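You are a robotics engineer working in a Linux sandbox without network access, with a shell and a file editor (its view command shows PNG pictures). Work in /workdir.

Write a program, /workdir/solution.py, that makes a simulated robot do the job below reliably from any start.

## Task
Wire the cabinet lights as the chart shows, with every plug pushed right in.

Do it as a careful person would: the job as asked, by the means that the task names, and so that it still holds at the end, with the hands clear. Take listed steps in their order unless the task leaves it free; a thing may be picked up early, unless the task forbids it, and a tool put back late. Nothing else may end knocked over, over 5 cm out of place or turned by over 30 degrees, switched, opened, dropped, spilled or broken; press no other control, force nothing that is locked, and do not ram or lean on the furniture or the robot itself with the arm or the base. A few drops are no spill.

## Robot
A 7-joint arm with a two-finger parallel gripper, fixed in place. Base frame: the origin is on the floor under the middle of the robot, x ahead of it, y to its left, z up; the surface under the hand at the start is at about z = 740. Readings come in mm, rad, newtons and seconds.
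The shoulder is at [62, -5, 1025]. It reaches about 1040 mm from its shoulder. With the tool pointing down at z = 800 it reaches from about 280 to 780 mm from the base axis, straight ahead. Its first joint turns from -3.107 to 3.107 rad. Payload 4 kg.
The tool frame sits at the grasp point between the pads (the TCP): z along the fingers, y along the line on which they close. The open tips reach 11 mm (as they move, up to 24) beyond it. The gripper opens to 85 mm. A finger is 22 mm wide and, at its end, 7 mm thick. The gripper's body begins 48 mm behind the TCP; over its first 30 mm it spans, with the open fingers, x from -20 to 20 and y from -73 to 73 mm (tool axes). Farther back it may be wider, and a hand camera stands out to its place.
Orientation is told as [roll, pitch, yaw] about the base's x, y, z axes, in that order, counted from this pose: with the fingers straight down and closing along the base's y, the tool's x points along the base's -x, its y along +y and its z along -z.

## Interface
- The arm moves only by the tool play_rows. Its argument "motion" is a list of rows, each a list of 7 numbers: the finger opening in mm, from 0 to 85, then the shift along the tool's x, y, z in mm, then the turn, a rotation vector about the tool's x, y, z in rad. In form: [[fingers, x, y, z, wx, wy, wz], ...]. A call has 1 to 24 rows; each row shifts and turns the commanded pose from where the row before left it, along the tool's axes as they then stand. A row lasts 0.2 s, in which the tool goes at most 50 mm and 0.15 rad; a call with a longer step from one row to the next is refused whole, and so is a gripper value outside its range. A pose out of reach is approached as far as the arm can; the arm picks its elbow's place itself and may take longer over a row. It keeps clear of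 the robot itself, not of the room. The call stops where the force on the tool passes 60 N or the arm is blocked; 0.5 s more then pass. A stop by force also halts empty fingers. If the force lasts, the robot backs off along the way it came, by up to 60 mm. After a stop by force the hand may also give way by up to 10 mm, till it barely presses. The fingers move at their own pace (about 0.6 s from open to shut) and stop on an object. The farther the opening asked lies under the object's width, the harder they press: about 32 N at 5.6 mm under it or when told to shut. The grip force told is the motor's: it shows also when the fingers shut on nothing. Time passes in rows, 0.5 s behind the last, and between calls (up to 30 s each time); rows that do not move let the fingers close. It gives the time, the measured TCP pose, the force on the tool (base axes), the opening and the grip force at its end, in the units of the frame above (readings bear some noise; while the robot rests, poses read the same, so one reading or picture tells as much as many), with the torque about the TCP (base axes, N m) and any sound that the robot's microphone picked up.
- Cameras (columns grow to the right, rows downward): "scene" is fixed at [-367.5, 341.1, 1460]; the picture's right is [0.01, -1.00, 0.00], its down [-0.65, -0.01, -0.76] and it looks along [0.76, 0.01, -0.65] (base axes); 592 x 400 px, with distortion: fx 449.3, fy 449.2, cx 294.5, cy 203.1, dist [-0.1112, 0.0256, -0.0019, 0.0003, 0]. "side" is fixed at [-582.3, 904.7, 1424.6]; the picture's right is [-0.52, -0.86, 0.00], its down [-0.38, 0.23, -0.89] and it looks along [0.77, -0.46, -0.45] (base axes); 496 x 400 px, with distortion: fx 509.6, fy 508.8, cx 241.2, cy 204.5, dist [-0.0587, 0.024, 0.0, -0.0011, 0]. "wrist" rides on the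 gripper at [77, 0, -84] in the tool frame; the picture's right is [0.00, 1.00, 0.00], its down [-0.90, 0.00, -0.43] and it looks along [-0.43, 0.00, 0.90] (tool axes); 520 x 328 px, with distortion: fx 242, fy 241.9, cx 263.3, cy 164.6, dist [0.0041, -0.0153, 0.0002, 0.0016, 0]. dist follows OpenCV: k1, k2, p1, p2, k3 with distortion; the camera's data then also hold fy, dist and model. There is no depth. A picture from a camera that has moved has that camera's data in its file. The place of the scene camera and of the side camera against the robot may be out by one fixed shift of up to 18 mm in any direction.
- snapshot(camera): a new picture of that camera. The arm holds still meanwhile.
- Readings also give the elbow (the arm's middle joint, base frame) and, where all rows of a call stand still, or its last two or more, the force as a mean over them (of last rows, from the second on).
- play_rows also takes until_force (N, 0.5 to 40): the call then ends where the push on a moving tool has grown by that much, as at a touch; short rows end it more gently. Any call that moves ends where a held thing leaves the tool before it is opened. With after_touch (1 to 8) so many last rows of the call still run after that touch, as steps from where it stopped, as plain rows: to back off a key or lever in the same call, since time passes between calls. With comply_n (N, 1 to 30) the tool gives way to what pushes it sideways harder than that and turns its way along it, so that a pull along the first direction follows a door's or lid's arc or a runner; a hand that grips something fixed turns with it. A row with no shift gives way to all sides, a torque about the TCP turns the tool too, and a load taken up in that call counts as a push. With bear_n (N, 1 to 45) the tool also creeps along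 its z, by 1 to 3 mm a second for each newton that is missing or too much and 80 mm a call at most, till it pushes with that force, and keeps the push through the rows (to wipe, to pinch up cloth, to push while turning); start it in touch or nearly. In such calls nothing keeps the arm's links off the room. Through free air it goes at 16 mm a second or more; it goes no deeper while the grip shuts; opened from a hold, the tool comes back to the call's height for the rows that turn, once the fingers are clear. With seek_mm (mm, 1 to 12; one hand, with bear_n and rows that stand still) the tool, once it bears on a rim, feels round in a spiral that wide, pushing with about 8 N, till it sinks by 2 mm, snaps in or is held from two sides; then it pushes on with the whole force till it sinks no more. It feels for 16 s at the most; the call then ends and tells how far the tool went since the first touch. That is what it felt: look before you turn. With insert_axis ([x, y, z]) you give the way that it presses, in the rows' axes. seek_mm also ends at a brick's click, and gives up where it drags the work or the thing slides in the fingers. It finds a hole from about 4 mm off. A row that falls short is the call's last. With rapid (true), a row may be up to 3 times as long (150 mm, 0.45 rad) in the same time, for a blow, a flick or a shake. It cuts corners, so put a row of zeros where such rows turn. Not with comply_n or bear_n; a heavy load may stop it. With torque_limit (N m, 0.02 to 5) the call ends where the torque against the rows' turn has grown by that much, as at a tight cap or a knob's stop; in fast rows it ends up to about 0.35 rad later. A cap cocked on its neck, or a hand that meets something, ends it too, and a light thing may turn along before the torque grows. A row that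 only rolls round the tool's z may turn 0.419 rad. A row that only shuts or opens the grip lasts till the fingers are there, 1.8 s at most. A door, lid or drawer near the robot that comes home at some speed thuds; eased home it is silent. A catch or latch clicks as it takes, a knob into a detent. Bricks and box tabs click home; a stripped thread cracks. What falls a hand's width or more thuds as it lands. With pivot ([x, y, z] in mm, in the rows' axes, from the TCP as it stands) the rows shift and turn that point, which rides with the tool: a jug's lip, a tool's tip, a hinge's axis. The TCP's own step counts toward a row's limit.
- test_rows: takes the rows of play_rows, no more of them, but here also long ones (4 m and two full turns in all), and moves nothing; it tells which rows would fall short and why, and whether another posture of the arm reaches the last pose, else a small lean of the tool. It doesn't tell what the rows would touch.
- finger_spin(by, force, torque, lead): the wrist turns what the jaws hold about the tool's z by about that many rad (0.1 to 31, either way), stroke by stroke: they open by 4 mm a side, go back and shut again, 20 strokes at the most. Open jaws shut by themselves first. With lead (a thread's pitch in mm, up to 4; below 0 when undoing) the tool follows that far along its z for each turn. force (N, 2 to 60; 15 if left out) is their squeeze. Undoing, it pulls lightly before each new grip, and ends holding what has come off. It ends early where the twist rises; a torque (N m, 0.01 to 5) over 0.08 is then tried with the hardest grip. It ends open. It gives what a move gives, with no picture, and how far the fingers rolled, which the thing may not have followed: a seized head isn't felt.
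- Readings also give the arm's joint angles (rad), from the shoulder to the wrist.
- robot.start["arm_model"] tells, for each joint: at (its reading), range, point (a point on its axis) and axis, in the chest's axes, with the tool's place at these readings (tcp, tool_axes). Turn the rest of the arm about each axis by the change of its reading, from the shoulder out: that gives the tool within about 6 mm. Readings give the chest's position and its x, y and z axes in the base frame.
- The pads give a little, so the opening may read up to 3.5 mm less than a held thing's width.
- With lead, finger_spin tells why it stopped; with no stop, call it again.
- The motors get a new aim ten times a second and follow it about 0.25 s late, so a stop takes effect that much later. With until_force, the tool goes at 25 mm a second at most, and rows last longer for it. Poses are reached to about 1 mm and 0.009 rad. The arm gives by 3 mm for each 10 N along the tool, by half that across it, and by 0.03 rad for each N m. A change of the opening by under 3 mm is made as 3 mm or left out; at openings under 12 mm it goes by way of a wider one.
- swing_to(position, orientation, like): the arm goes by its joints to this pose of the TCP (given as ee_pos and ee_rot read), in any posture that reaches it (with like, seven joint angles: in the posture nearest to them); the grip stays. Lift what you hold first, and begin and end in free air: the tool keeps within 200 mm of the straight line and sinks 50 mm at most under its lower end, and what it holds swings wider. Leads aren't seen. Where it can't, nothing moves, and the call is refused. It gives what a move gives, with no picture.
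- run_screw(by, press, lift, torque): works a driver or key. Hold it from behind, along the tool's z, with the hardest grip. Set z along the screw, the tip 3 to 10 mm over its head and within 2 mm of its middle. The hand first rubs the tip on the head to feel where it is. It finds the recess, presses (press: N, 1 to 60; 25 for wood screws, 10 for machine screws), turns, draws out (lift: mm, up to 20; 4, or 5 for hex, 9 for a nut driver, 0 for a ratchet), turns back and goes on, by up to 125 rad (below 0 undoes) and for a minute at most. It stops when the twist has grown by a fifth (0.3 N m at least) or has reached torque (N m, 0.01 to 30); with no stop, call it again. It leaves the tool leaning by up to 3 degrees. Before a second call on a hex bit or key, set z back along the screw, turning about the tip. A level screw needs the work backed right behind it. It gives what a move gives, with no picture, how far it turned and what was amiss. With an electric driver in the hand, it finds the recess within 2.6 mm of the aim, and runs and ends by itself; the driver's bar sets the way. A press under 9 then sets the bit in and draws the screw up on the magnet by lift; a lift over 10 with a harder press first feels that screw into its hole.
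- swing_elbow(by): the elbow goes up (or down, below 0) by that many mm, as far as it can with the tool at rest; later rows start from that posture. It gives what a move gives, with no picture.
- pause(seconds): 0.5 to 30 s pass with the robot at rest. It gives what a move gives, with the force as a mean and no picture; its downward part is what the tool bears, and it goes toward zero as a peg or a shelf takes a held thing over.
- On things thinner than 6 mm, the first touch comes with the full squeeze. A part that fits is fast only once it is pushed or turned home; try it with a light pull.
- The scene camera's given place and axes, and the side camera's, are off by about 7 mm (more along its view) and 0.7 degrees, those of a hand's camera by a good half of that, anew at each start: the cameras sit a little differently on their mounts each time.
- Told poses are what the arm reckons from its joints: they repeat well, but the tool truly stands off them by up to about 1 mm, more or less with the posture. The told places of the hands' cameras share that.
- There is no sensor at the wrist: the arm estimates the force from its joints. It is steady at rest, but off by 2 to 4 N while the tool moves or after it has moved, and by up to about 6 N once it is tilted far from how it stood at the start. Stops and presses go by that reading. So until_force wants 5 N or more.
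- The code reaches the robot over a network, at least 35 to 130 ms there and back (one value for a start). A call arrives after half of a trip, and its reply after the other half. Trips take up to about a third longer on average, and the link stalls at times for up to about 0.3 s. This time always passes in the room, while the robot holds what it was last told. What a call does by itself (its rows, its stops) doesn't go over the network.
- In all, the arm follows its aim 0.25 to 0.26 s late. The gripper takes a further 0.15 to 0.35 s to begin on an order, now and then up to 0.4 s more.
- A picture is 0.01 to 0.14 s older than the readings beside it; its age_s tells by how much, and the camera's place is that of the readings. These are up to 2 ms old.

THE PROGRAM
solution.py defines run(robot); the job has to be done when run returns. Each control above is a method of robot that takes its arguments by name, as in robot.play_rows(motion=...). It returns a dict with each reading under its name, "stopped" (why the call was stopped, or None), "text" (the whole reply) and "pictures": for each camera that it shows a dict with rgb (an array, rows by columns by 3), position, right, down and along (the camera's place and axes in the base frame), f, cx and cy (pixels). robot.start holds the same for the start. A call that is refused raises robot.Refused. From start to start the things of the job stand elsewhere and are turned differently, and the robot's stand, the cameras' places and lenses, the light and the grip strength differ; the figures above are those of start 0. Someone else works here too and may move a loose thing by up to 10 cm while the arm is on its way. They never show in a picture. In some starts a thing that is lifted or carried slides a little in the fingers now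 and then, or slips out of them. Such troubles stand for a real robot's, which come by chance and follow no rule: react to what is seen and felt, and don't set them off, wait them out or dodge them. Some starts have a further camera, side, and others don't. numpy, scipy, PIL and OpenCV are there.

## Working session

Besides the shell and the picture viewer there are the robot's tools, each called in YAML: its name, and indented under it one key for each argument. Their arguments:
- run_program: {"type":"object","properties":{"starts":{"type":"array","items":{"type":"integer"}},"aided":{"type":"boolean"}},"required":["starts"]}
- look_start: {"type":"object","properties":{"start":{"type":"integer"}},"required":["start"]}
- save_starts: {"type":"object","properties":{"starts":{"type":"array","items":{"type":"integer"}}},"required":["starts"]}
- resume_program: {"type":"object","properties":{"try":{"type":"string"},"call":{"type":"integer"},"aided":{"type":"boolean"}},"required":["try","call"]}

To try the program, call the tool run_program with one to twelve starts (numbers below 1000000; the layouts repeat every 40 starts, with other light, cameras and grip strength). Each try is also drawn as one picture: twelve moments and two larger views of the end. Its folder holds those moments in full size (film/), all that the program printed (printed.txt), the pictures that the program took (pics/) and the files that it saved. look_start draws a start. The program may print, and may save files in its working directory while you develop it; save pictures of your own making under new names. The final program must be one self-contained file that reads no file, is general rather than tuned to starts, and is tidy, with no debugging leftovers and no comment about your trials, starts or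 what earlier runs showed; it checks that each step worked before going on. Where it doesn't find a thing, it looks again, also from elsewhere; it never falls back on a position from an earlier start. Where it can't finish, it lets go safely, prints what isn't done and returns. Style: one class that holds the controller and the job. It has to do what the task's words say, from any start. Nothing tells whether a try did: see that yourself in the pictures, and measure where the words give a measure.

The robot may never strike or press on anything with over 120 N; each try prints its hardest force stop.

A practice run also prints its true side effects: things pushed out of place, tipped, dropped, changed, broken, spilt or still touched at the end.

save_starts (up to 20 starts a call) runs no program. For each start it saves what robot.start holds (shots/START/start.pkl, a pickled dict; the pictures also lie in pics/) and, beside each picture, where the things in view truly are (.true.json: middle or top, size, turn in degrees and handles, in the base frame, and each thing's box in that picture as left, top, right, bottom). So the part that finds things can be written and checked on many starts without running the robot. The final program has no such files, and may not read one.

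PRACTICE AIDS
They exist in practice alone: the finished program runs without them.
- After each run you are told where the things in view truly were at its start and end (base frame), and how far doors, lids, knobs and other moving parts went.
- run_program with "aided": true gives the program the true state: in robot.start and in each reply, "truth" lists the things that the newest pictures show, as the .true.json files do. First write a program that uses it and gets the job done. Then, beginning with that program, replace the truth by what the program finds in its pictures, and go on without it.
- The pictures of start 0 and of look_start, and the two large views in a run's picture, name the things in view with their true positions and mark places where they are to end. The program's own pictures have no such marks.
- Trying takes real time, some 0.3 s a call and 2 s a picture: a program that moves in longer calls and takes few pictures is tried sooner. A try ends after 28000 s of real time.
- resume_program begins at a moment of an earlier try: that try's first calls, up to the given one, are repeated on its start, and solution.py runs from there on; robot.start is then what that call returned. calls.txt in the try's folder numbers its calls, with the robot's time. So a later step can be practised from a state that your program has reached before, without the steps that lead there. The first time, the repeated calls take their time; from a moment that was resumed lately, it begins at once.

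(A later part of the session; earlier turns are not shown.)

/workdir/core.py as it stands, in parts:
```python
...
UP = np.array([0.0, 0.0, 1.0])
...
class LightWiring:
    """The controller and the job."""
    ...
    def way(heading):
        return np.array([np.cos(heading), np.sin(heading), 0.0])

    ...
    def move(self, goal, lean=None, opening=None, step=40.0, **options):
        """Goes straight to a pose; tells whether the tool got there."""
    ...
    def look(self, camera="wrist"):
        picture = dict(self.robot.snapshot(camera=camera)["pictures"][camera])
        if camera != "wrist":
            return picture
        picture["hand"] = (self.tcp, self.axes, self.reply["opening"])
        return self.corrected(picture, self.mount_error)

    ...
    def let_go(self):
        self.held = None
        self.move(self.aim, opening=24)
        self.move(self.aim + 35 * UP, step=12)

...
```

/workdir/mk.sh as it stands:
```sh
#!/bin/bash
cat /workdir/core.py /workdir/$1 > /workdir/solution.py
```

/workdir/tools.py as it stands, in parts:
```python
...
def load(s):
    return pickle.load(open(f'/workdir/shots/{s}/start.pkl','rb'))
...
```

run_program:
  starts: [120,161,202,243,284,325,366,407,448,489,530,571]

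```text
start 120: the program ran to its end; ended at 502 s after 235 calls; force stops 0; side effects: none; picture: runs/030_start120/film.png
truly, at the start (base frame, mm): black light lead middle [165.0, 384.0, 743.0]; black light plug middle [187.0, 499.0, 747.0], turned -22.0 degrees; black light plug middle [228.0, 482.0, 747.0], turned -22.0 degrees; grey light lead middle [638.0, 120.0, 743.0]; grey light plug middle [708.0, 213.0, 747.0], turned -48.0 degrees; grey light plug middle [737.0, 180.0, 747.0], turned -48.0 degrees; white light lead middle [185.0, 526.0, 743.0]; white light plug middle [264.0, 583.0, 747.0], turned -38.0 degrees; white light plug middle [299.0, 557.0, 747.0], turned -38.0 degrees; white light lead middle [638.0, 8.0, 743.0]; white light plug middle [700.0, 106.0, 747.0], turned -43.0 degrees; white light plug middle [732.0, 76.0, 747.0], turned -43.0 degrees; white light lead middle [777.0, -72.0, 743.0]; white light plug middle [827.0, 33.0, 747.0], turned -37.0 degrees; white light plug middle [863.0, 6.0, 747.0], turned -37.0 degrees
truly, at the end (base frame, mm): black light lead middle [163.0, 333.0, 764.0]; black light plug middle [230.0, 421.0, 789.0], turned -45.0 degrees; black light plug middle [266.0, 385.0, 789.0], turned -45.0 degrees; grey light lead middle [225.0, 270.0, 775.0]; grey light plug middle [321.0, 330.0, 789.0], turned 135.0 degrees; grey light plug middle [292.0, 360.0, 789.0], turned -45.0 degrees; white light lead middle [297.0, 219.0, 765.0]; white light plug middle [347.0, 304.0, 789.0], turned -45.0 degrees; white light plug middle [432.0, 219.0, 789.0], turned -45.0 degrees; white light lead middle [361.0, 151.0, 771.0]; white light plug middle [476.0, 176.0, 789.0], turned 163.0 degrees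; white light plug middle [373.0, 279.0, 789.0], turned -45.0 degrees; white light lead middle [380.0, 125.0, 765.0]; white light plug middle [398.0, 253.0, 789.0], turned -45.0 degrees; white light plug middle [519.0, 133.0, 789.0], turned -45.0 degrees; wiring chart middle [557.0, 614.0, 873.0], turned -46.0 degrees

start 161: the program ran to its end; ended at 540 s after 249 calls; force stops 0; side effects: none; picture: runs/030_start161/film.png
truly, at the start (base frame, mm): black light lead middle [90.0, 699.0, 743.0]; black light plug middle [198.0, 742.0, 747.0], turned -79.0 degrees; black light plug middle [206.0, 698.0, 747.0], turned -79.0 degrees; grey light lead middle [449.0, 154.0, 742.0]; grey light plug middle [521.0, 245.0, 747.0], turned -49.0 degrees; grey light plug middle [550.0, 212.0, 747.0], turned -49.0 degrees; white light lead middle [-8.0, 790.0, 743.0]; white light plug middle [96.0, 843.0, 747.0], turned -74.0 degrees; white light plug middle [108.0, 801.0, 747.0], turned -74.0 degrees; white light lead middle [590.0, 260.0, 743.0]; white light plug middle [624.0, 370.0, 747.0], turned -60.0 degrees; white light plug middle [646.0, 332.0, 747.0], turned -60.0 degrees; white light lead middle [589.0, 151.0, 743.0]; white light plug middle [672.0, 234.0, 747.0], turned -56.0 degrees; white light plug middle [696.0, 197.0, 747.0], turned -56.0 degrees
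truly, at the end (base frame, mm): black light lead middle [131.0, 507.0, 762.0]; black light plug middle [195.0, 598.0, 789.0], turned -45.0 degrees; black light plug middle [231.0, 562.0, 789.0], turned -45.0 degrees; grey light lead middle [189.0, 449.0, 763.0]; grey light plug middle [257.0, 536.0, 789.0], turned -45.0 degrees; grey light plug middle [286.0, 507.0, 789.0], turned -45.0 degrees; white light lead middle [350.0, 295.0, 769.0]; white light plug middle [483.0, 309.0, 789.0], turned 135.0 degrees; white light plug middle [363.0, 430.0, 789.0], turned 135.0 degrees; white light lead middle [338.0, 373.0, 762.0]; white light plug middle [397.0, 396.0, 789.0], turned -45.0 degrees; white light plug middle [312.0, 481.0, 789.0], turned -45.0 degrees; white light lead middle [313.0, 330.0, 762.0]; white light plug middle [337.0, 456.0, 789.0], turned -45.0 degrees; white light plug middle [440.0, 353.0, 789.0], turned -45.0 degrees; wiring chart middle [570.0, 754.0, 873.0], turned -51.0 degrees

start 202: the program ran to its end; ended at 561 s after 271 calls; force stops 0; side effects: none; picture: runs/030_start202/film.png
truly, at the start (base frame, mm): black light lead middle [226.0, 607.0, 743.0]; black light plug middle [325.0, 672.0, 747.0], turned -75.0 degrees; black light plug middle [336.0, 629.0, 747.0], turned -75.0 degrees; grey light lead middle [573.0, 11.0, 744.0]; grey light plug middle [564.0, 129.0, 747.0], turned -6.0 degrees; grey light plug middle [608.0, 120.0, 747.0], turned -7.0 degrees; white light lead middle [106.0, 508.0, 743.0]; white light plug middle [111.0, 624.0, 747.0], turned -14.0 degrees; white light plug middle [154.0, 614.0, 747.0], turned -14.0 degrees; white light lead middle [632.0, -31.0, 744.0]; white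 light plug middle [680.0, 73.0, 747.0], turned -32.0 degrees; white light plug middle [716.0, 51.0, 747.0], turned -35.0 degrees; white light lead middle [731.0, 145.0, 743.0]; white light plug middle [815.0, 224.0, 747.0], turned -58.0 degrees; white light plug middle [839.0, 187.0, 747.0], turned -58.0 degrees; wiring chart middle [649.0, 495.0, 873.0], turned -40.0 degrees
truly, at the end (base frame, mm): black light lead middle [201.0, 367.0, 775.0]; black light plug middle [302.0, 420.0, 789.0], turned 135.0 degrees; black light plug middle [266.0, 456.0, 789.0], turned -45.0 degrees; grey light lead middle [260.0, 309.0, 762.0]; grey light plug middle [327.0, 395.0, 789.0], turned -45.0 degrees; grey light plug middle [357.0, 365.0, 789.0], turned -45.0 degrees; white light lead middle [383.0, 188.0, 765.0]; white light plug middle [408.0, 314.0, 789.0], turned -45.0 degrees; white light plug middle [510.0, 210.0, 789.0], turned -45.0 degrees; white light lead middle [420.0, 157.0, 768.0]; white light plug middle [554.0, 168.0, 789.0], turned 135.0 degrees; white light plug middle [433.0, 289.0, 789.0], turned 135.0 degrees; white light lead middle [347.0, 223.0, 762.0]; white light plug middle [382.0, 340.0, 789.0], turned -45.0 degrees; white light plug middle [468.0, 254.0, 789.0], turned -45.0 degrees; wiring chart middle [649.0, 495.0, 873.0], turned -40.0 degrees
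white lead: the fingers didn't shut on the lead as expected

start 243: the program ran to its end; ended at 450 s after 218 calls; force stops 0; side effects: none; picture: runs/030_start243/film.png
truly, at the start (base frame, mm): black light lead middle [190.0, 349.0, 742.0]; black light plug middle [256.0, 446.0, 747.0], turned -45.0 degrees; black light plug middle [287.0, 414.0, 747.0], turned -45.0 degrees; grey light lead middle [608.0, 115.0, 743.0]; grey light plug middle [688.0, 200.0, 747.0], turned -54.0 degrees; grey light plug middle [714.0, 164.0, 747.0], turned -54.0 degrees; white light lead middle [218.0, 601.0, 743.0]; white light plug middle [243.0, 715.0, 747.0], turned -23.0 degrees; white light plug middle [283.0, 697.0, 747.0], turned -23.0 degrees; white light lead middle [740.0, 130.0, 743.0]; white light plug middle [846.0, 182.0, 747.0], turned -82.0 degrees; white light plug middle [852.0, 139.0, 747.0], turned -82.0 degrees; white light lead middle [694.0, -149.0, 743.0]; white light plug middle [700.0, -33.0, 747.0], turned -14.0 degrees; white light plug middle [743.0, -43.0, 747.0], turned -14.0 degrees
truly, at the end (base frame, mm): black light lead middle [204.0, 362.0, 774.0]; black light plug middle [302.0, 420.0, 789.0], turned 135.0 degrees; black light plug middle [266.0, 457.0, 789.0], turned -45.0 degrees; grey light lead middle [256.0, 312.0, 763.0]; grey light plug middle [327.0, 395.0, 789.0], turned -45.0 degrees; grey light plug middle [357.0, 365.0, 789.0], turned -45.0 degrees; white light lead middle [397.0, 180.0, 767.0]; white light plug middle [511.0, 211.0, 789.0], turned 135.0 degrees; white light plug middle [408.0, 314.0, 789.0], turned -45.0 degrees; white light lead middle [352.0, 220.0, 771.0]; white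 light plug middle [468.0, 254.0, 789.0], turned 135.0 degrees; white light plug middle [382.0, 340.0, 789.0], turned -45.0 degrees; white light lead middle [415.0, 159.0, 767.0]; white light plug middle [433.0, 289.0, 789.0], turned -45.0 degrees; white light plug middle [554.0, 168.0, 789.0], turned -45.0 degrees; wiring chart middle [655.0, 564.0, 873.0], turned -37.0 degrees

start 284: the program ran to its end; ended at 465 s after 215 calls; force stops 0; side effects: none; picture: runs/030_start284/film.png
truly, at the start (base frame, mm): black light lead middle [194.0, 641.0, 743.0]; black light plug middle [299.0, 691.0, 747.0], turned -76.0 degrees; black light plug middle [310.0, 649.0, 747.0], turned -76.0 degrees; grey light lead middle [502.0, 117.0, 743.0]; grey light plug middle [596.0, 186.0, 747.0], turned -64.0 degrees; grey light plug middle [615.0, 146.0, 747.0], turned -64.0 degrees; white light lead middle [39.0, 558.0, 743.0]; white light plug middle [101.0, 657.0, 747.0], turned -43.0 degrees; white light plug middle [133.0, 627.0, 747.0], turned -43.0 degrees; white light lead middle [666.0, 116.0, 743.0]; white light plug middle [662.0, 233.0, 747.0], turned -9.0 degrees; white light plug middle [705.0, 226.0, 747.0], turned -9.0 degrees; white light lead middle [593.0, -47.0, 743.0]; white light plug middle [696.0, 7.0, 747.0], turned -73.0 degrees; white light plug middle [709.0, -35.0, 747.0], turned -73.0 degrees; wiring chart middle [639.0, 507.0, 873.0], turned -46.0 degrees
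truly, at the end (base frame, mm): black light lead middle [164.0, 405.0, 762.0]; black light plug middle [230.0, 492.0, 789.0], turned -45.0 degrees; black light plug middle [266.0, 456.0, 789.0], turned -45.0 degrees; grey light lead middle [227.0, 339.0, 774.0]; grey light plug middle [321.0, 401.0, 789.0], turned 134.0 degrees; grey light plug middle [292.0, 430.0, 789.0], turned -45.0 degrees; white light lead middle [326.0, 251.0, 767.0]; white light plug middle [432.0, 290.0, 789.0], turned 135.0 degrees; white light plug middle [347.0, 375.0, 789.0], turned -45.0 degrees; white light lead middle [390.0, 188.0, 767.0]; white light plug middle [519.0, 203.0, 789.0], turned 135.0 degrees; white light plug middle [398.0, 324.0, 789.0], turned -45.0 degrees; white light lead middle [344.0, 227.0, 764.0]; white light plug middle [372.0, 350.0, 789.0], turned -45.0 degrees; white light plug middle [476.0, 246.0, 789.0], turned -45.0 degrees; wiring chart middle [639.0, 507.0, 873.0], turned -46.0 degrees

start 325: the program ran to its end; ended at 469 s after 218 calls; force stops 0; side effects: none; picture: runs/030_start325/film.png
truly, at the start (base frame, mm): black light lead middle [258.0, 700.0, 743.0]; black light plug middle [344.0, 756.0, 747.0], turned -47.0 degrees; black light plug middle [374.0, 724.0, 747.0], turned -47.0 degrees; grey light lead middle [428.0, 201.0, 743.0]; grey light plug middle [539.0, 238.0, 747.0], turned -82.0 degrees; grey light plug middle [544.0, 194.0, 747.0], turned -82.0 degrees; white light lead middle [17.0, 689.0, 743.0]; white light plug middle [50.0, 801.0, 747.0], turned -27.0 degrees; white light plug middle [89.0, 780.0, 747.0], turned -27.0 degrees; white light lead middle [728.0, 176.0, 743.0]; white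 light plug middle [727.0, 292.0, 747.0], turned -10.0 degrees; white light plug middle [770.0, 284.0, 747.0], turned -10.0 degrees; white light lead middle [698.0, 19.0, 743.0]; white light plug middle [715.0, 134.0, 747.0], turned -20.0 degrees; white light plug middle [757.0, 119.0, 747.0], turned -20.0 degrees
truly, at the end (base frame, mm): black light lead middle [145.0, 502.0, 763.0]; black light plug middle [231.0, 562.0, 789.0], turned 135.0 degrees; black light plug middle [195.0, 598.0, 789.0], turned -45.0 degrees; grey light lead middle [189.0, 449.0, 763.0]; grey light plug middle [257.0, 536.0, 789.0], turned -45.0 degrees; grey light plug middle [286.0, 507.0, 789.0], turned -45.0 degrees; white light lead middle [291.0, 355.0, 767.0]; white light plug middle [397.0, 396.0, 789.0], turned 135.0 degrees; white light plug middle [312.0, 481.0, 789.0], turned -45.0 degrees; white light lead middle [309.0, 334.0, 764.0]; white light plug middle [337.0, 456.0, 789.0], turned -45.0 degrees; white light plug middle [440.0, 352.0, 789.0], turned -45.0 degrees; white light lead middle [348.0, 297.0, 765.0]; white light plug middle [363.0, 430.0, 789.0], turned -45.0 degrees; white light plug middle [483.0, 309.0, 789.0], turned -45.0 degrees; wiring chart middle [659.0, 609.0, 873.0], turned -62.0 degrees

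start 366: the program ran to its end; ended at 451 s after 214 calls; force stops 0; side effects: none; picture: runs/030_start366/film.png
truly, at the start (base frame, mm): black light lead middle [241.0, 556.0, 743.0]; black light plug middle [318.0, 633.0, 747.0], turned -41.0 degrees; black light plug middle [351.0, 604.0, 747.0], turned -41.0 degrees; grey light lead middle [576.0, 178.0, 744.0]; grey light plug middle [651.0, 269.0, 747.0], turned -54.0 degrees; grey light plug middle [676.0, 233.0, 747.0], turned -54.0 degrees; white light lead middle [184.0, 597.0, 743.0]; white light plug middle [220.0, 708.0, 747.0], turned -29.0 degrees; white light plug middle [259.0, 687.0, 747.0], turned -29.0 degrees; white light lead middle [603.0, 127.0, 743.0]; white light plug middle [707.0, 180.0, 747.0], turned -74.0 degrees; white light plug middle [719.0, 137.0, 747.0], turned -74.0 degrees; white light lead middle [622.0, -135.0, 743.0]; white light plug middle [637.0, -19.0, 747.0], turned -18.0 degrees; white light plug middle [678.0, -33.0, 747.0], turned -18.0 degrees
truly, at the end (base frame, mm): black light lead middle [118.0, 387.0, 765.0]; black light plug middle [195.0, 456.0, 789.0], turned -45.0 degrees; black light plug middle [231.0, 420.0, 789.0], turned -45.0 degrees; grey light lead middle [189.0, 307.0, 775.0]; grey light plug middle [286.0, 365.0, 789.0], turned 135.0 degrees; grey light plug middle [257.0, 395.0, 789.0], turned -45.0 degrees; white light lead middle [326.0, 180.0, 768.0]; white light plug middle [440.0, 211.0, 789.0], turned 135.0 degrees; white light plug middle [337.0, 314.0, 789.0], turned -45.0 degrees; white light lead middle [275.0, 223.0, 764.0]; white light plug middle [312.0, 340.0, 789.0], turned -45.0 degrees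; white light plug middle [397.0, 254.0, 789.0], turned -45.0 degrees; white light lead middle [345.0, 159.0, 767.0]; white light plug middle [363.0, 289.0, 789.0], turned -45.0 degrees; white light plug middle [483.0, 168.0, 789.0], turned -45.0 degrees; wiring chart middle [662.0, 522.0, 873.0], turned -60.0 degrees

start 407: the program ran to its end; ended at 450 s after 214 calls; force stops 0; side effects: none; picture: runs/030_start407/film.png
truly, at the start (base frame, mm): black light lead middle [390.0, 280.0, 743.0]; black light plug middle [506.0, 283.0, 747.0], turned -99.0 degrees; black light plug middle [499.0, 239.0, 747.0], turned -99.0 degrees; grey light lead middle [417.0, -284.0, 743.0]; grey light plug middle [533.0, -298.0, 747.0], turned -108.0 degrees; grey light plug middle [519.0, -340.0, 747.0], turned -108.0 degrees; white light lead middle [463.0, 300.0, 743.0]; white light plug middle [580.0, 304.0, 747.0], turned -98.0 degrees; white light plug middle [571.0, 261.0, 747.0], turned -98.0 degrees; white light lead middle [510.0, -361.0, 743.0]; white light plug middle [629.0, -368.0, 747.0], turned -123.0 degrees; white light plug middle [606.0, -405.0, 747.0], turned -123.0 degrees; white light lead middle [371.0, -564.0, 743.0]; white light plug middle [477.0, -517.0, 747.0], turned -77.0 degrees; white light plug middle [487.0, -560.0, 747.0], turned -77.0 degrees; wiring chart middle [776.0, 49.0, 873.0], turned -86.0 degrees
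truly, at the end (base frame, mm): black light lead middle [301.0, 168.0, 764.0]; black light plug middle [411.0, 185.0, 789.0], turned -90.0 degrees; black light plug middle [411.0, 134.0, 789.0], turned -90.0 degrees; grey light lead middle [302.0, 90.0, 764.0]; grey light plug middle [411.0, 98.0, 789.0], turned -90.0 degrees; grey light plug middle [411.0, 56.0, 789.0], turned -90.0 degrees; white light lead middle [304.0, -85.0, 763.0]; white light plug middle [411.0, -16.0, 789.0], turned -90.0 degrees; white light plug middle [411.0, -162.0, 789.0], turned -90.0 degrees; white light lead middle [309.0, -65.0, 763.0]; white light plug middle [411.0, 20.0, 789.0], turned -90.0 degrees; white light plug middle [411.0, -101.0, 789.0], turned -90.0 degrees; white light lead middle [306.0, -136.0, 765.0]; white light plug middle [411.0, -52.0, 789.0], turned -90.0 degrees; white light plug middle [411.0, -223.0, 789.0], turned -90.0 degrees; wiring chart middle [776.0, 49.0, 873.0], turned -86.0 degrees

start 448: the program ran to its end; ended at 450 s after 220 calls; force stops 0; side effects: none; picture: runs/030_start448/film.png
truly, at the start (base frame, mm): black light lead middle [125.0, 523.0, 743.0]; black light plug middle [199.0, 610.0, 747.0], turned -48.0 degrees; black light plug middle [225.0, 585.0, 747.0], turned -49.0 degrees; grey light lead middle [643.0, 254.0, 744.0]; grey light plug middle [690.0, 364.0, 747.0], turned -49.0 degrees; grey light plug middle [719.0, 331.0, 747.0], turned -49.0 degrees; white light lead middle [114.0, 566.0, 743.0]; white light plug middle [124.0, 673.0, 747.0], turned -27.0 degrees; white light plug middle [173.0, 676.0, 747.0], turned -18.0 degrees; white light lead middle [710.0, 237.0, 743.0];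 white light plug middle [799.0, 312.0, 747.0], turned -61.0 degrees; white light plug middle [820.0, 273.0, 747.0], turned -61.0 degrees; white light lead middle [728.0, 96.0, 743.0]; white light plug middle [794.0, 192.0, 747.0], turned -46.0 degrees; white light plug middle [825.0, 160.0, 747.0], turned -46.0 degrees
truly, at the end (base frame, mm): black light lead middle [201.0, 436.0, 764.0]; black light plug middle [266.0, 527.0, 789.0], turned -45.0 degrees; black light plug middle [302.0, 491.0, 790.0], turned -45.0 degrees; grey light lead middle [279.0, 366.0, 760.0]; grey light plug middle [327.0, 466.0, 789.0], turned -45.0 degrees; grey light plug middle [357.0, 436.0, 789.0], turned -45.0 degrees; white light lead middle [348.0, 292.0, 763.0]; white light plug middle [382.0, 411.0, 789.0], turned -45.0 degrees; white light plug middle [468.0, 325.0, 789.0], turned -45.0 degrees; white light lead middle [383.0, 260.0, 763.0]; white light plug middle [408.0, 385.0, 789.0], turned -45.0 degrees; white light plug middle [511.0, 282.0, 789.0], turned -45.0 degrees; white light lead middle [418.0, 227.0, 765.0]; white light plug middle [433.0, 360.0, 789.0], turned -45.0 degrees; white light plug middle [554.0, 239.0, 789.0], turned -45.0 degrees; wiring chart middle [592.0, 611.0, 873.0], turned -40.0 degrees

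start 489: the program ran to its end; ended at 461 s after 218 calls; force stops 0; side effects: none; picture: runs/030_start489/film.png
truly, at the start (base frame, mm): black light lead middle [149.0, 571.0, 743.0]; black light plug middle [230.0, 657.0, 747.0], turned -58.0 degrees; black light plug middle [253.0, 620.0, 747.0], turned -58.0 degrees; grey light lead middle [622.0, 223.0, 744.0]; grey light plug middle [708.0, 304.0, 747.0], turned -63.0 degrees; grey light plug middle [728.0, 265.0, 747.0], turned -63.0 degrees; white light lead middle [-8.0, 584.0, 743.0]; white light plug middle [99.0, 630.0, 747.0], turned -78.0 degrees; white light plug middle [108.0, 587.0, 747.0], turned -78.0 degrees; white light lead middle [679.0, 201.0, 743.0]; white light plug middle [789.0, 237.0, 747.0], turned -83.0 degrees; white light plug middle [795.0, 193.0, 747.0], turned -83.0 degrees; white light lead middle [659.0, 29.0, 743.0]; white light plug middle [715.0, 131.0, 747.0], turned -39.0 degrees; white light plug middle [749.0, 103.0, 747.0], turned -39.0 degrees
truly, at the end (base frame, mm): black light lead middle [172.0, 395.0, 763.0]; black light plug middle [230.0, 492.0, 789.0], turned -45.0 degrees; black light plug middle [266.0, 456.0, 789.0], turned -45.0 degrees; grey light lead middle [224.0, 342.0, 775.0]; grey light plug middle [322.0, 401.0, 789.0], turned 135.0 degrees; grey light plug middle [292.0, 430.0, 789.0], turned -45.0 degrees; white light lead middle [387.0, 189.0, 767.0]; white light plug middle [519.0, 203.0, 789.0], turned 135.0 degrees; white light plug middle [398.0, 324.0, 789.0], turned -45.0 degrees; white light lead middle [311.0, 258.0, 763.0]; white light plug middle [347.0, 375.0, 789.0], turned -45.0 degrees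; white light plug middle [433.0, 290.0, 789.0], turned -45.0 degrees; white light lead middle [346.0, 225.0, 765.0]; white light plug middle [372.0, 350.0, 789.0], turned -45.0 degrees; white light plug middle [476.0, 246.0, 789.0], turned -45.0 degrees; wiring chart middle [677.0, 593.0, 873.0], turned -58.0 degrees

start 530: the program ran to its end; ended at 555 s after 257 calls; force stops 0; side effects: none; picture: runs/030_start530/film.png
truly, at the start (base frame, mm): black light lead middle [385.0, 577.0, 743.0]; black light plug middle [482.0, 641.0, 747.0], turned -67.0 degrees; black light plug middle [499.0, 601.0, 747.0], turned -67.0 degrees; grey light lead middle [666.0, 152.0, 743.0]; grey light plug middle [762.0, 217.0, 747.0], turned -67.0 degrees; grey light plug middle [779.0, 177.0, 747.0], turned -67.0 degrees; white light lead middle [93.0, 617.0, 743.0]; white light plug middle [201.0, 661.0, 747.0], turned -78.0 degrees; white light plug middle [209.0, 618.0, 747.0], turned -78.0 degrees; white light lead middle [810.0, 109.0, 743.0]; white light plug middle [907.0, 173.0, 747.0], turned -68.0 degrees; white light plug middle [924.0, 132.0, 747.0], turned -68.0 degrees; white light lead middle [814.0, -48.0, 743.0]; white light plug middle [851.0, 62.0, 747.0], turned -29.0 degrees; white light plug middle [889.0, 41.0, 747.0], turned -29.0 degrees
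truly, at the end (base frame, mm): black light lead middle [277.0, 360.0, 773.0]; black light plug middle [372.0, 420.0, 789.0], turned 135.0 degrees; black light plug middle [336.0, 456.0, 789.0], turned -45.0 degrees; grey light lead middle [333.0, 304.0, 774.0]; grey light plug middle [428.0, 365.0, 789.0], turned 135.0 degrees; grey light plug middle [398.0, 395.0, 789.0], turned -45.0 degrees; white light lead middle [432.0, 213.0, 768.0]; white light plug middle [539.0, 254.0, 789.0], turned 135.0 degrees; white light plug middle [453.0, 340.0, 789.0], turned -45.0 degrees; white light lead middle [449.0, 194.0, 765.0]; white light plug middle [479.0, 314.0, 789.0], turned -45.0 degrees; white light plug middle [582.0, 211.0, 789.0], turned -45.0 degrees; white light lead middle [489.0, 157.0, 765.0]; white light plug middle [504.0, 289.0, 789.0], turned -45.0 degrees; white light plug middle [625.0, 168.0, 789.0], turned -45.0 degrees; wiring chart middle [772.0, 488.0, 873.0], turned -27.0 degrees

start 571: the program ran to its end; ended at 442 s after 214 calls; force stops 0; side effects: none; picture: runs/030_start571/film.png
truly, at the start (base frame, mm): black light lead middle [438.0, 199.0, 743.0]; black light plug middle [554.0, 192.0, 747.0], turned -104.0 degrees; black light plug middle [543.0, 149.0, 747.0], turned -104.0 degrees; grey light lead middle [391.0, -420.0, 743.0]; grey light plug middle [491.0, -381.0, 747.0], turned -64.0 degrees; grey light plug middle [510.0, -421.0, 747.0], turned -64.0 degrees; white light lead middle [467.0, 306.0, 743.0]; white light plug middle [583.0, 296.0, 747.0], turned -106.0 degrees; white light plug middle [571.0, 254.0, 747.0], turned -106.0 degrees; white light lead middle [319.0, -468.0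, 743.0]; white light plug middle [435.0, -469.0, 747.0], turned -101.0 degrees; white light plug middle [427.0, -512.0, 747.0], turned -101.0 degrees; white light lead middle [291.0, -657.0, 743.0]; white light plug middle [390.0, -597.0, 747.0], turned -69.0 degrees; white light plug middle [406.0, -638.0, 747.0], turned -69.0 degrees
truly, at the end (base frame, mm): black light lead middle [301.0, 64.0, 762.0]; black light plug middle [411.0, 85.0, 789.0], turned -90.0 degrees; black light plug middle [411.0, 34.0, 789.0], turned -90.0 degrees; grey light lead middle [300.0, -30.0, 772.0]; grey light plug middle [411.0, -44.0, 789.0], turned 90.0 degrees; grey light plug middle [411.0, -2.0, 789.0], turned -90.0 degrees; white light lead middle [307.0, -145.0, 773.0]; white light plug middle [411.0, -201.0, 789.0], turned -43.0 degrees; white light plug middle [411.0, -80.0, 789.0], turned -90.0 degrees; white light lead middle [309.0, -203.0, 768.0]; white light plug middle [411.0, -262.0, 789.0], turned 90.0 degrees; white light plug middle [411.0, -116.0, 789.0], turned -90.0 degrees; white light lead middle [306.0, -231.0, 766.0]; white light plug middle [411.0, -152.0, 789.0], turned -90.0 degrees; white light plug middle [411.0, -323.0, 789.0], turned -90.0 degrees; wiring chart middle [718.0, -230.0, 873.0], turned -98.0 degrees
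```

```bash
cd /workdir
cat > chk.py <<'E'
# chk.py: lines "start x y x y ..." (black, grey, whites; pairs) -> depth spread and chart match
import sys, numpy as np
S=[(0,51),(87,129),(165,286),(201,347),(237,408)]
for l in sys.stdin:
    v=l.split(); P=np.array(v[1:],float).reshape(5,2,2)
    h=0 if np.ptp(P[...,0])<10 else np.pi/4
    d=P@[np.cos(h),np.sin(h)]; s=np.sort(P@[np.sin(h),-np.cos(h)],1); s-=s[0,0]; s[2:]=s[2:][np.argsort(s[2:,0])]
    print(v[0],'chart error %.1f'%abs(s-S).max(),'depth vs median %.1f..%.1f'%((d-np.median(d)).min(),(d-np.median(d)).max()))
E
python chk.py <<'E'
120 230 421 266 385 321 330 292 360 347 304 432 219 476 176 373 279 398 253 519 133
161 195 598 231 562 257 536 286 507 483 309 363 430 397 396 312 481 337 456 440 353
202 302 420 266 456 327 395 357 365 408 314 510 210 554 168 433 289 382 340 468 254
243 302 420 266 457 327 395 357 365 511 211 408 314 468 254 382 340 433 289 554 168
284 230 492 266 456 321 401 292 430 432 290 347 375 519 203 398 324 372 350 476 246
325 231 562 195 598 257 536 286 507 397 396 312 481 337 456 440 352 363 430 483 309
366 195 456 231 420 286 365 257 395 440 211 337 314 312 340 397 254 363 289 483 168
407 411 185 411 134 411 98 411 56 411 -16 411 -162 411 20 411 -101 411 -52 411 -223
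448 266 527 302 491 327 466 357 436 382 411 468 325 408 385 511 282 433 360 554 239
489 230 492 266 456 322 401 292 430 519 203 398 324 347 375 433 290 372 350 476 246
530 372 420 336 456 428 365 398 395 539 254 453 340 479 314 582 211 504 289 625 168
571 411 85 411 34 411 -44 411 -2 411 -201 411 -80 411 -262 411 -116 411 -152 411 -323
E
ls runs/030_start202 runs/030_start202/pics | tail -22; tail -30 runs/030_start202/calls.txt | cut -c1-80 | tr '\n' ';'
```

```text
120 chart error 0.6 depth vs median -0.0..0.7
161 chart error 0.7 depth vs median -0.7..0.0
202 chart error 1.0 depth vs median -1.4..0.0
243 chart error 0.6 depth vs median 0.0..0.7
284 chart error 0.9 depth vs median 0.0..0.0
325 chart error 0.7 depth vs median -0.7..0.0
366 chart error 0.7 depth vs median -0.0..0.7
407 chart error 0.0 depth vs median 0.0..0.0
448 chart error 1.0 depth vs median 0.0..0.0
489 chart error 0.9 depth vs median -0.0..0.7
530 chart error 0.5 depth vs median -0.7..0.0
571 chart error 0.0 depth vs median 0.0..0.0
261_wrist.json
261_wrist.png
263_wrist.json
263_wrist.png
265_wrist.json
265_wrist.png
269_wrist.json
269_wrist.png
281_wrist.json
281_wrist.png
288_wrist.json
288_wrist.png
291_wrist.json
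291_wrist.png
299_wrist.json
299_wrist.png
306_wrist.json
306_wrist.png
308_wrist.json
308_wrist.png
310_wrist.json
310_wrist.png
242 520.6 s snapshot;243 522.2 s play_rows;244 525.9 s play_rows;245 526.9 s play_rows;246 528.0 s play_rows;247 529.0 s play_rows;248 530.7 s play_rows;249 530.8 s snapshot;250 533.5 s play_rows;251 534.4 s play_rows;252 534.4 s snapshot;253 536.2 s play_rows;254 539.5 s play_rows;255 540.9 s play_rows;256 542.1 s play_rows;257 544.0 s play_rows;258 545.1 s play_rows;259 545.2 s snapshot;260 546.8 s play_rows;261 550.5 s play_rows;262 551.7 s play_rows;263 552.9 s play_rows;264 553.6 s play_rows;265 556.2 s play_rows;266 556.3 s snapshot;267 557.7 s play_rows;268 557.8 s snapshot;269 559.4 s play_rows;270 559.5 s snapshot;271 561.1 s play_rows;
```

```bash
cd /workdir && python - <<'E'
import cv2,numpy as np,glob
ims=[]
for d in ('030_start202','030_start243'):
    f=sorted(glob.glob(f'runs/{d}/pics/*_wrist.png'),key=lambda p:int(p.split('/')[-1].split('_')[0]))[-1]
    im=cv2.imread(f)[::-1,::-1]; ims.append(cv2.resize(im[120:300,110:410],None,fx=3,fy=3,interpolation=cv2.INTER_CUBIC))
cv2.imwrite('tmp/a.png',np.hstack(ims))
E
```

```text
(no output)
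```

View /workdir/tmp/a.png

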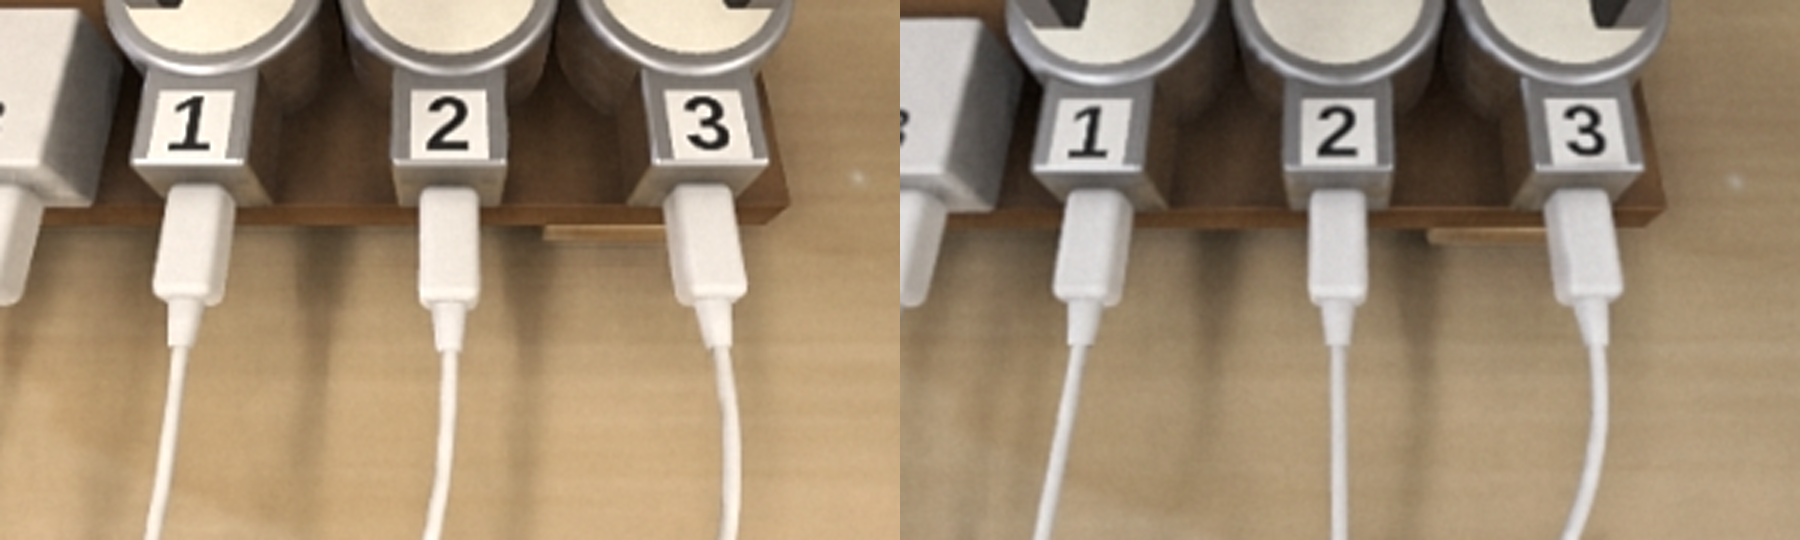

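View /workdir/runs/030_start202/film.png

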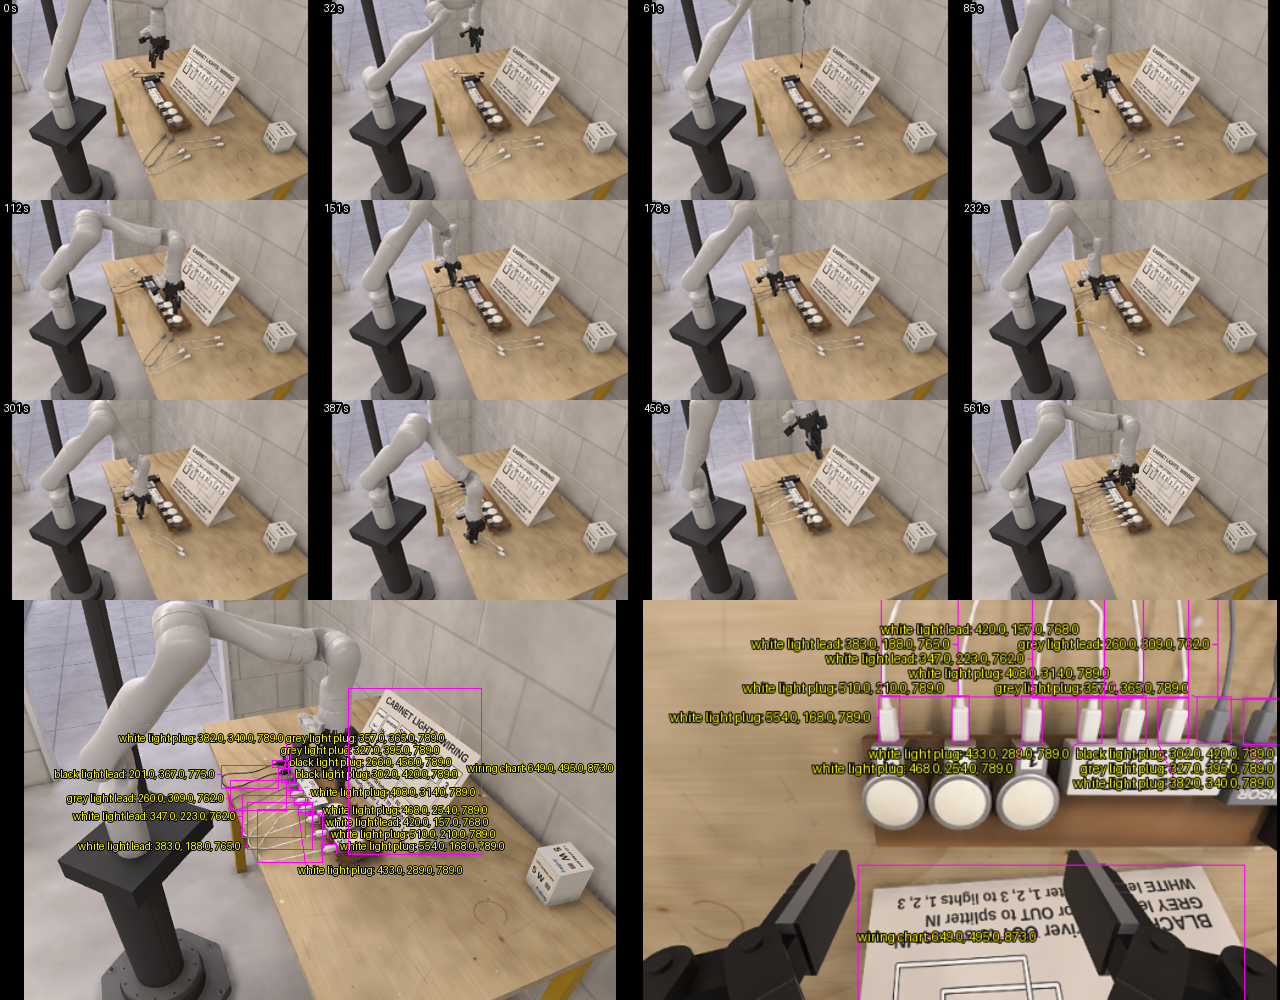

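```bash
cd /workdir && ls runs/030_start202; python - <<'E'
import json,glob,numpy as np
fs=sorted(glob.glob('runs/030_start202/pics/*_wrist.json'),key=lambda p:int(p.split('/')[-1].split('_')[0]))
snaps=[l.split() for l in open('runs/030_start202/calls.txt') if 'snapshot' in l]
o=np.array([266+10.6,456.4+10.6]); A=np.array([[.7071,-.7071],[.7071,.7071]])
for f,s in zip(fs[-len(snaps):],snaps):
    j=json.load(open(f)); p=np.array(j['position']); 
    if float(s[1])>290: print(s[0],s[1],f.split('/')[-1],(A@(p[:2]-o)).round(),round(p[2]))
E
awk '$2>380 && $2<440' runs/030_start202/calls.txt | tr '\n' ';'
```

```text
calls.txt
film
film.png
pics
printed.txt
solution.py
135 291.4 164_wrist.json [ 305. -146.] 980
138 295.3 167_wrist.json [ 232. -163.] 927
145 305.9 175_wrist.json [ 287. -167.] 901
152 318.4 183_wrist.json [-191.  -31.] 1020
155 321.8 186_wrist.json [-185.  -76.] 926
167 365.4 199_wrist.json [ 201. -167.] 900
174 375.5 207_wrist.json [ 463. -162.] 980
177 379.4 210_wrist.json [ 395. -137.] 926
184 390.5 218_wrist.json [ 462. -161.] 980
187 394.3 221_wrist.json [ 391. -132.] 926
194 406.9 228_wrist.json [ 348. -167.] 902
201 417.7 236_wrist.json [554. -40.] 1020
203 420.1 238_wrist.json [581. -46.] 960
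205 422.0 240_wrist.json [553. -38.] 960
207 424.2 242_wrist.json [ 522. -121.] 1000
210 428.5 245_wrist.json [451. -89.] 924
224 474.8 261_wrist.json [ 697. -167.] 1000
226 477.8 263_wrist.json [ 436. -167.] 1000
228 480.0 265_wrist.json [499. -93.] 1020
231 484.6 269_wrist.json [417. -48.] 926
242 520.6 281_wrist.json [ 238. -168.] 900
249 530.8 288_wrist.json [ 439. -147.] 980
252 534.4 291_wrist.json [ 373. -152.] 926
259 545.2 299_wrist.json [ 408. -168.] 901
266 556.3 306_wrist.json [ 46. -70.] 958
268 557.8 308_wrist.json [184. -70.] 958
270 559.5 310_wrist.json [348. -68.] 960
178 381.2 s play_rows;179 384.6 s play_rows;180 385.8 s play_rows;181 386.9 s play_rows;182 388.3 s play_rows;183 390.5 s play_rows;184 390.5 s snapshot;185 393.5 s play_rows;186 394.2 s play_rows;187 394.3 s snapshot;188 396.1 s play_rows;189 399.5 s play_rows;190 400.7 s play_rows;191 402.6 s play_rows;192 404.9 s play_rows;193 406.8 s play_rows;194 406.9 s snapshot;195 408.6 s play_rows;196 412.6 s play_rows;197 413.8 s play_rows;198 414.9 s play_rows;199 415.9 s play_rows;200 417.7 s play_rows;201 417.7 s snapshot;202 420.0 s play_rows;203 420.1 s snapshot;204 421.9 s play_rows;205 422.0 s snapshot;206 424.1 s play_rows;207 424.2 s snapshot;208 427.6 s play_rows;209 428.5 s play_rows;210 428.5 s snapshot;211 431.3 s play_rows;212 434.7 s play_rows;213 435.8 s play_rows;
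```

```bash
cd /workdir && cat > t_x.py <<'E'

def run(robot):
    J=LightWiring(robot); J.opening=0
    print(robot.start['text'][:700])
    if PUSH_AGAIN:
        J.move(J.aim+30*J.way(np.pi/4),step=2.6,until_force=PUSH_AGAIN); print(J.reply['text'][:600])
    J.let_go(); J.move(J.aim+60*UP,opening=85); J.look()
PUSH_AGAIN=0
E
./mk.sh t_x.py; grep -h ' gap ' runs/02[3-7]*/log.txt | awk '{print $(NF-3)}' | sort -n | uniq -c | tr '\n' ';'
```

```text
      1 -2.0;      2 -1.5;      4 -1.25;     22 -1.0;     37 -0.75;     51 -0.5;     76 -0.25;     98 0.0;     92 0.25;     70 0.5;     32 0.75;      3 1.0;      5 1.25;      2 1.75;      1 2.0;      1 4.5;      3 4.75;      1 5.75;      1 6.25;      1 7.5;      1 7.75;      1 8.75;      1 9.75;
```

resume_program:
  try: "030_start202"
  call: 196

```text
start 202: the program ran to its end; ended at 416 s after 4 calls; force stops 0; side effects: none; picture: runs/031_start202/film.png
truly, at the start (base frame, mm): black light lead middle [226.0, 607.0, 743.0]; black light plug middle [325.0, 672.0, 747.0], turned -75.0 degrees; black light plug middle [336.0, 629.0, 747.0], turned -75.0 degrees; grey light lead middle [573.0, 11.0, 744.0]; grey light plug middle [564.0, 129.0, 747.0], turned -6.0 degrees; grey light plug middle [608.0, 120.0, 747.0], turned -7.0 degrees; white light lead middle [106.0, 508.0, 743.0]; white light plug middle [111.0, 624.0, 747.0], turned -14.0 degrees; white light plug middle [154.0, 614.0, 747.0], turned -14.0 degrees; white light lead middle [632.0, -31.0, 744.0]; white light plug middle [680.0, 73.0, 747.0], turned -32.0 degrees; white light plug middle [716.0, 51.0, 747.0], turned -35.0 degrees; white light lead middle [731.0, 145.0, 743.0]; white light plug middle [815.0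, 224.0, 747.0], turned -58.0 degrees; white light plug middle [839.0, 187.0, 747.0], turned -58.0 degrees; wiring chart middle [649.0, 495.0, 873.0], turned -40.0 degrees
truly, at the end (base frame, mm): black light lead middle [201.0, 367.0, 775.0]; black light plug middle [302.0, 420.0, 789.0], turned 135.0 degrees; black light plug middle [266.0, 456.0, 789.0], turned -45.0 degrees; grey light lead middle [260.0, 309.0, 762.0]; grey light plug middle [327.0, 395.0, 789.0], turned -45.0 degrees; grey light plug middle [357.0, 365.0, 789.0], turned -45.0 degrees; white light lead middle [382.0, 188.0, 766.0]; white light plug middle [408.0, 314.0, 789.0], turned -45.0 degrees; white light plug middle [510.0, 210.0, 790.0], turned -45.0 degrees; white light lead middle [570.0, 98.0, 743.0]; white light plug middle [672.0, 81.0, 747.0], turned -118.0 degrees; white light plug middle [687.0, 56.0, 747.0], turned -103.0 degrees; white light lead middle [347.0, 223.0, 762.0]; white light plug middle [382.0, 340.0, 789.0], turned -45.0 degrees; white light plug middle [468.0, 254.0, 789.0], turned -45.0 degrees; wiring chart middle [649.0, 495.0, 873.0], turned -40.0 degrees
time_s: 412.6
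ee_pos: [508.7, 207.9, 807.3]
ee_rot: [0.005, 0.054, 0.787]
ft_force: [-0.9, -2.0, 2.6]
moment: [-0.05, 0.37, 0.09]
opening: 13.9
gripper_force: 38.5
joint angles: [0.044, 0.869, -0.693, 1.58, -2.508, -0.988, -0.162]
elbow: [379.0, 6.9, 1300.2]
joints allow a turn about the tool's z of: [3.316, -3.665]
chest position: [-0.2, 0.0, 1024.7]
chest axes: [[1.0, 0.0, 0.0001], [0.0, 1.0, 0.0], [-0.0001, 0.0, 1.0]]
heard: snap
stopped in row 17: the force on the tool changed by as much as was asked; the commanded pose now lies on the row's line, as far along as the tool got
```

```bash
cd /workdir && sed -i 's/^PUSH_AGAIN=0/PUSH_AGAIN=28/; s/print(robot.start\[.text.\]\[:700\])/pass/' t_x.py && ./mk.sh t_x.py && tail -9 solution.py
```

```text
        pass

def run(robot):
    J=LightWiring(robot); J.opening=0
    pass
    if PUSH_AGAIN:
        J.move(J.aim+30*J.way(np.pi/4),step=2.6,until_force=PUSH_AGAIN); print(J.reply['text'][:600])
    J.let_go(); J.move(J.aim+60*UP,opening=85); J.look()
PUSH_AGAIN=28
```

resume_program:
  try: "030_start202"
  call: 196

```text
start 202: the program ran to its end; ended at 418 s after 5 calls; force stops 0; side effects: none; picture: runs/032_start202/film.png
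truly, at the start (base frame, mm): black light lead middle [226.0, 607.0, 743.0]; black light plug middle [325.0, 672.0, 747.0], turned -75.0 degrees; black light plug middle [336.0, 629.0, 747.0], turned -75.0 degrees; grey light lead middle [573.0, 11.0, 744.0]; grey light plug middle [564.0, 129.0, 747.0], turned -6.0 degrees; grey light plug middle [608.0, 120.0, 747.0], turned -7.0 degrees; white light lead middle [106.0, 508.0, 743.0]; white light plug middle [111.0, 624.0, 747.0], turned -14.0 degrees; white light plug middle [154.0, 614.0, 747.0], turned -14.0 degrees; white light lead middle [632.0, -31.0, 744.0]; white light plug middle [680.0, 73.0, 747.0], turned -32.0 degrees; white light plug middle [716.0, 51.0, 747.0], turned -35.0 degrees; white light lead middle [731.0, 145.0, 743.0]; white light plug middle [815.0, 224.0, 747.0], turned -58.0 degrees; white light plug middle [839.0, 187.0, 747.0], turned -58.0 degrees; wiring chart middle [649.0, 495.0, 873.0], turned -40.0 degrees
truly, at the end (base frame, mm): black light lead middle [201.0, 367.0, 775.0]; black light plug middle [302.0, 420.0, 789.0], turned 135.0 degrees; black light plug middle [266.0, 456.0, 789.0], turned -45.0 degrees; grey light lead middle [260.0, 309.0, 762.0]; grey light plug middle [327.0, 395.0, 789.0], turned -45.0 degrees; grey light plug middle [357.0, 365.0, 789.0], turned -45.0 degrees; white light lead middle [383.0, 188.0, 766.0]; white light plug middle [408.0, 314.0, 789.0], turned -45.0 degrees; white light plug middle [511.0, 211.0, 790.0], turned -45.0 degrees; white light lead middle [570.0, 98.0, 743.0]; white light plug middle [672.0, 81.0, 747.0], turned -118.0 degrees; white light plug middle [687.0, 56.0, 747.0], turned -103.0 degrees; white light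 lead middle [347.0, 223.0, 762.0]; white light plug middle [382.0, 340.0, 789.0], turned -45.0 degrees; white light plug middle [468.0, 254.0, 789.0], turned -45.0 degrees; wiring chart middle [649.0, 495.0, 873.0], turned -40.0 degrees
time_s: 414.9
ee_pos: [509.7, 209.1, 806.4]
ee_rot: [0.007, 0.085, 0.787]
ft_force: [0.9, -2.1, 0.3]
moment: [0.17, 0.21, 0.16]
opening: 13.9
gripper_force: 37.9
joint angles: [0.059, 0.888, -0.691, 1.538, -2.515, -1.038, -0.154]
elbow: [383.9, 12.0, 1292.7]
joints allow a turn about the tool's z of: [3.316, -3.665]
chest position: [-0.1, 0.0, 1024.7]
chest axes: [[1.0, 0.0, 0.0], [0.0, 1.0, 0.0], [0.0, 0.0, 1.0]]
stopped in row 9: the force on the tool changed by as much as was asked; the commanded pose now lies on the row's line, as far along as the tool got
```

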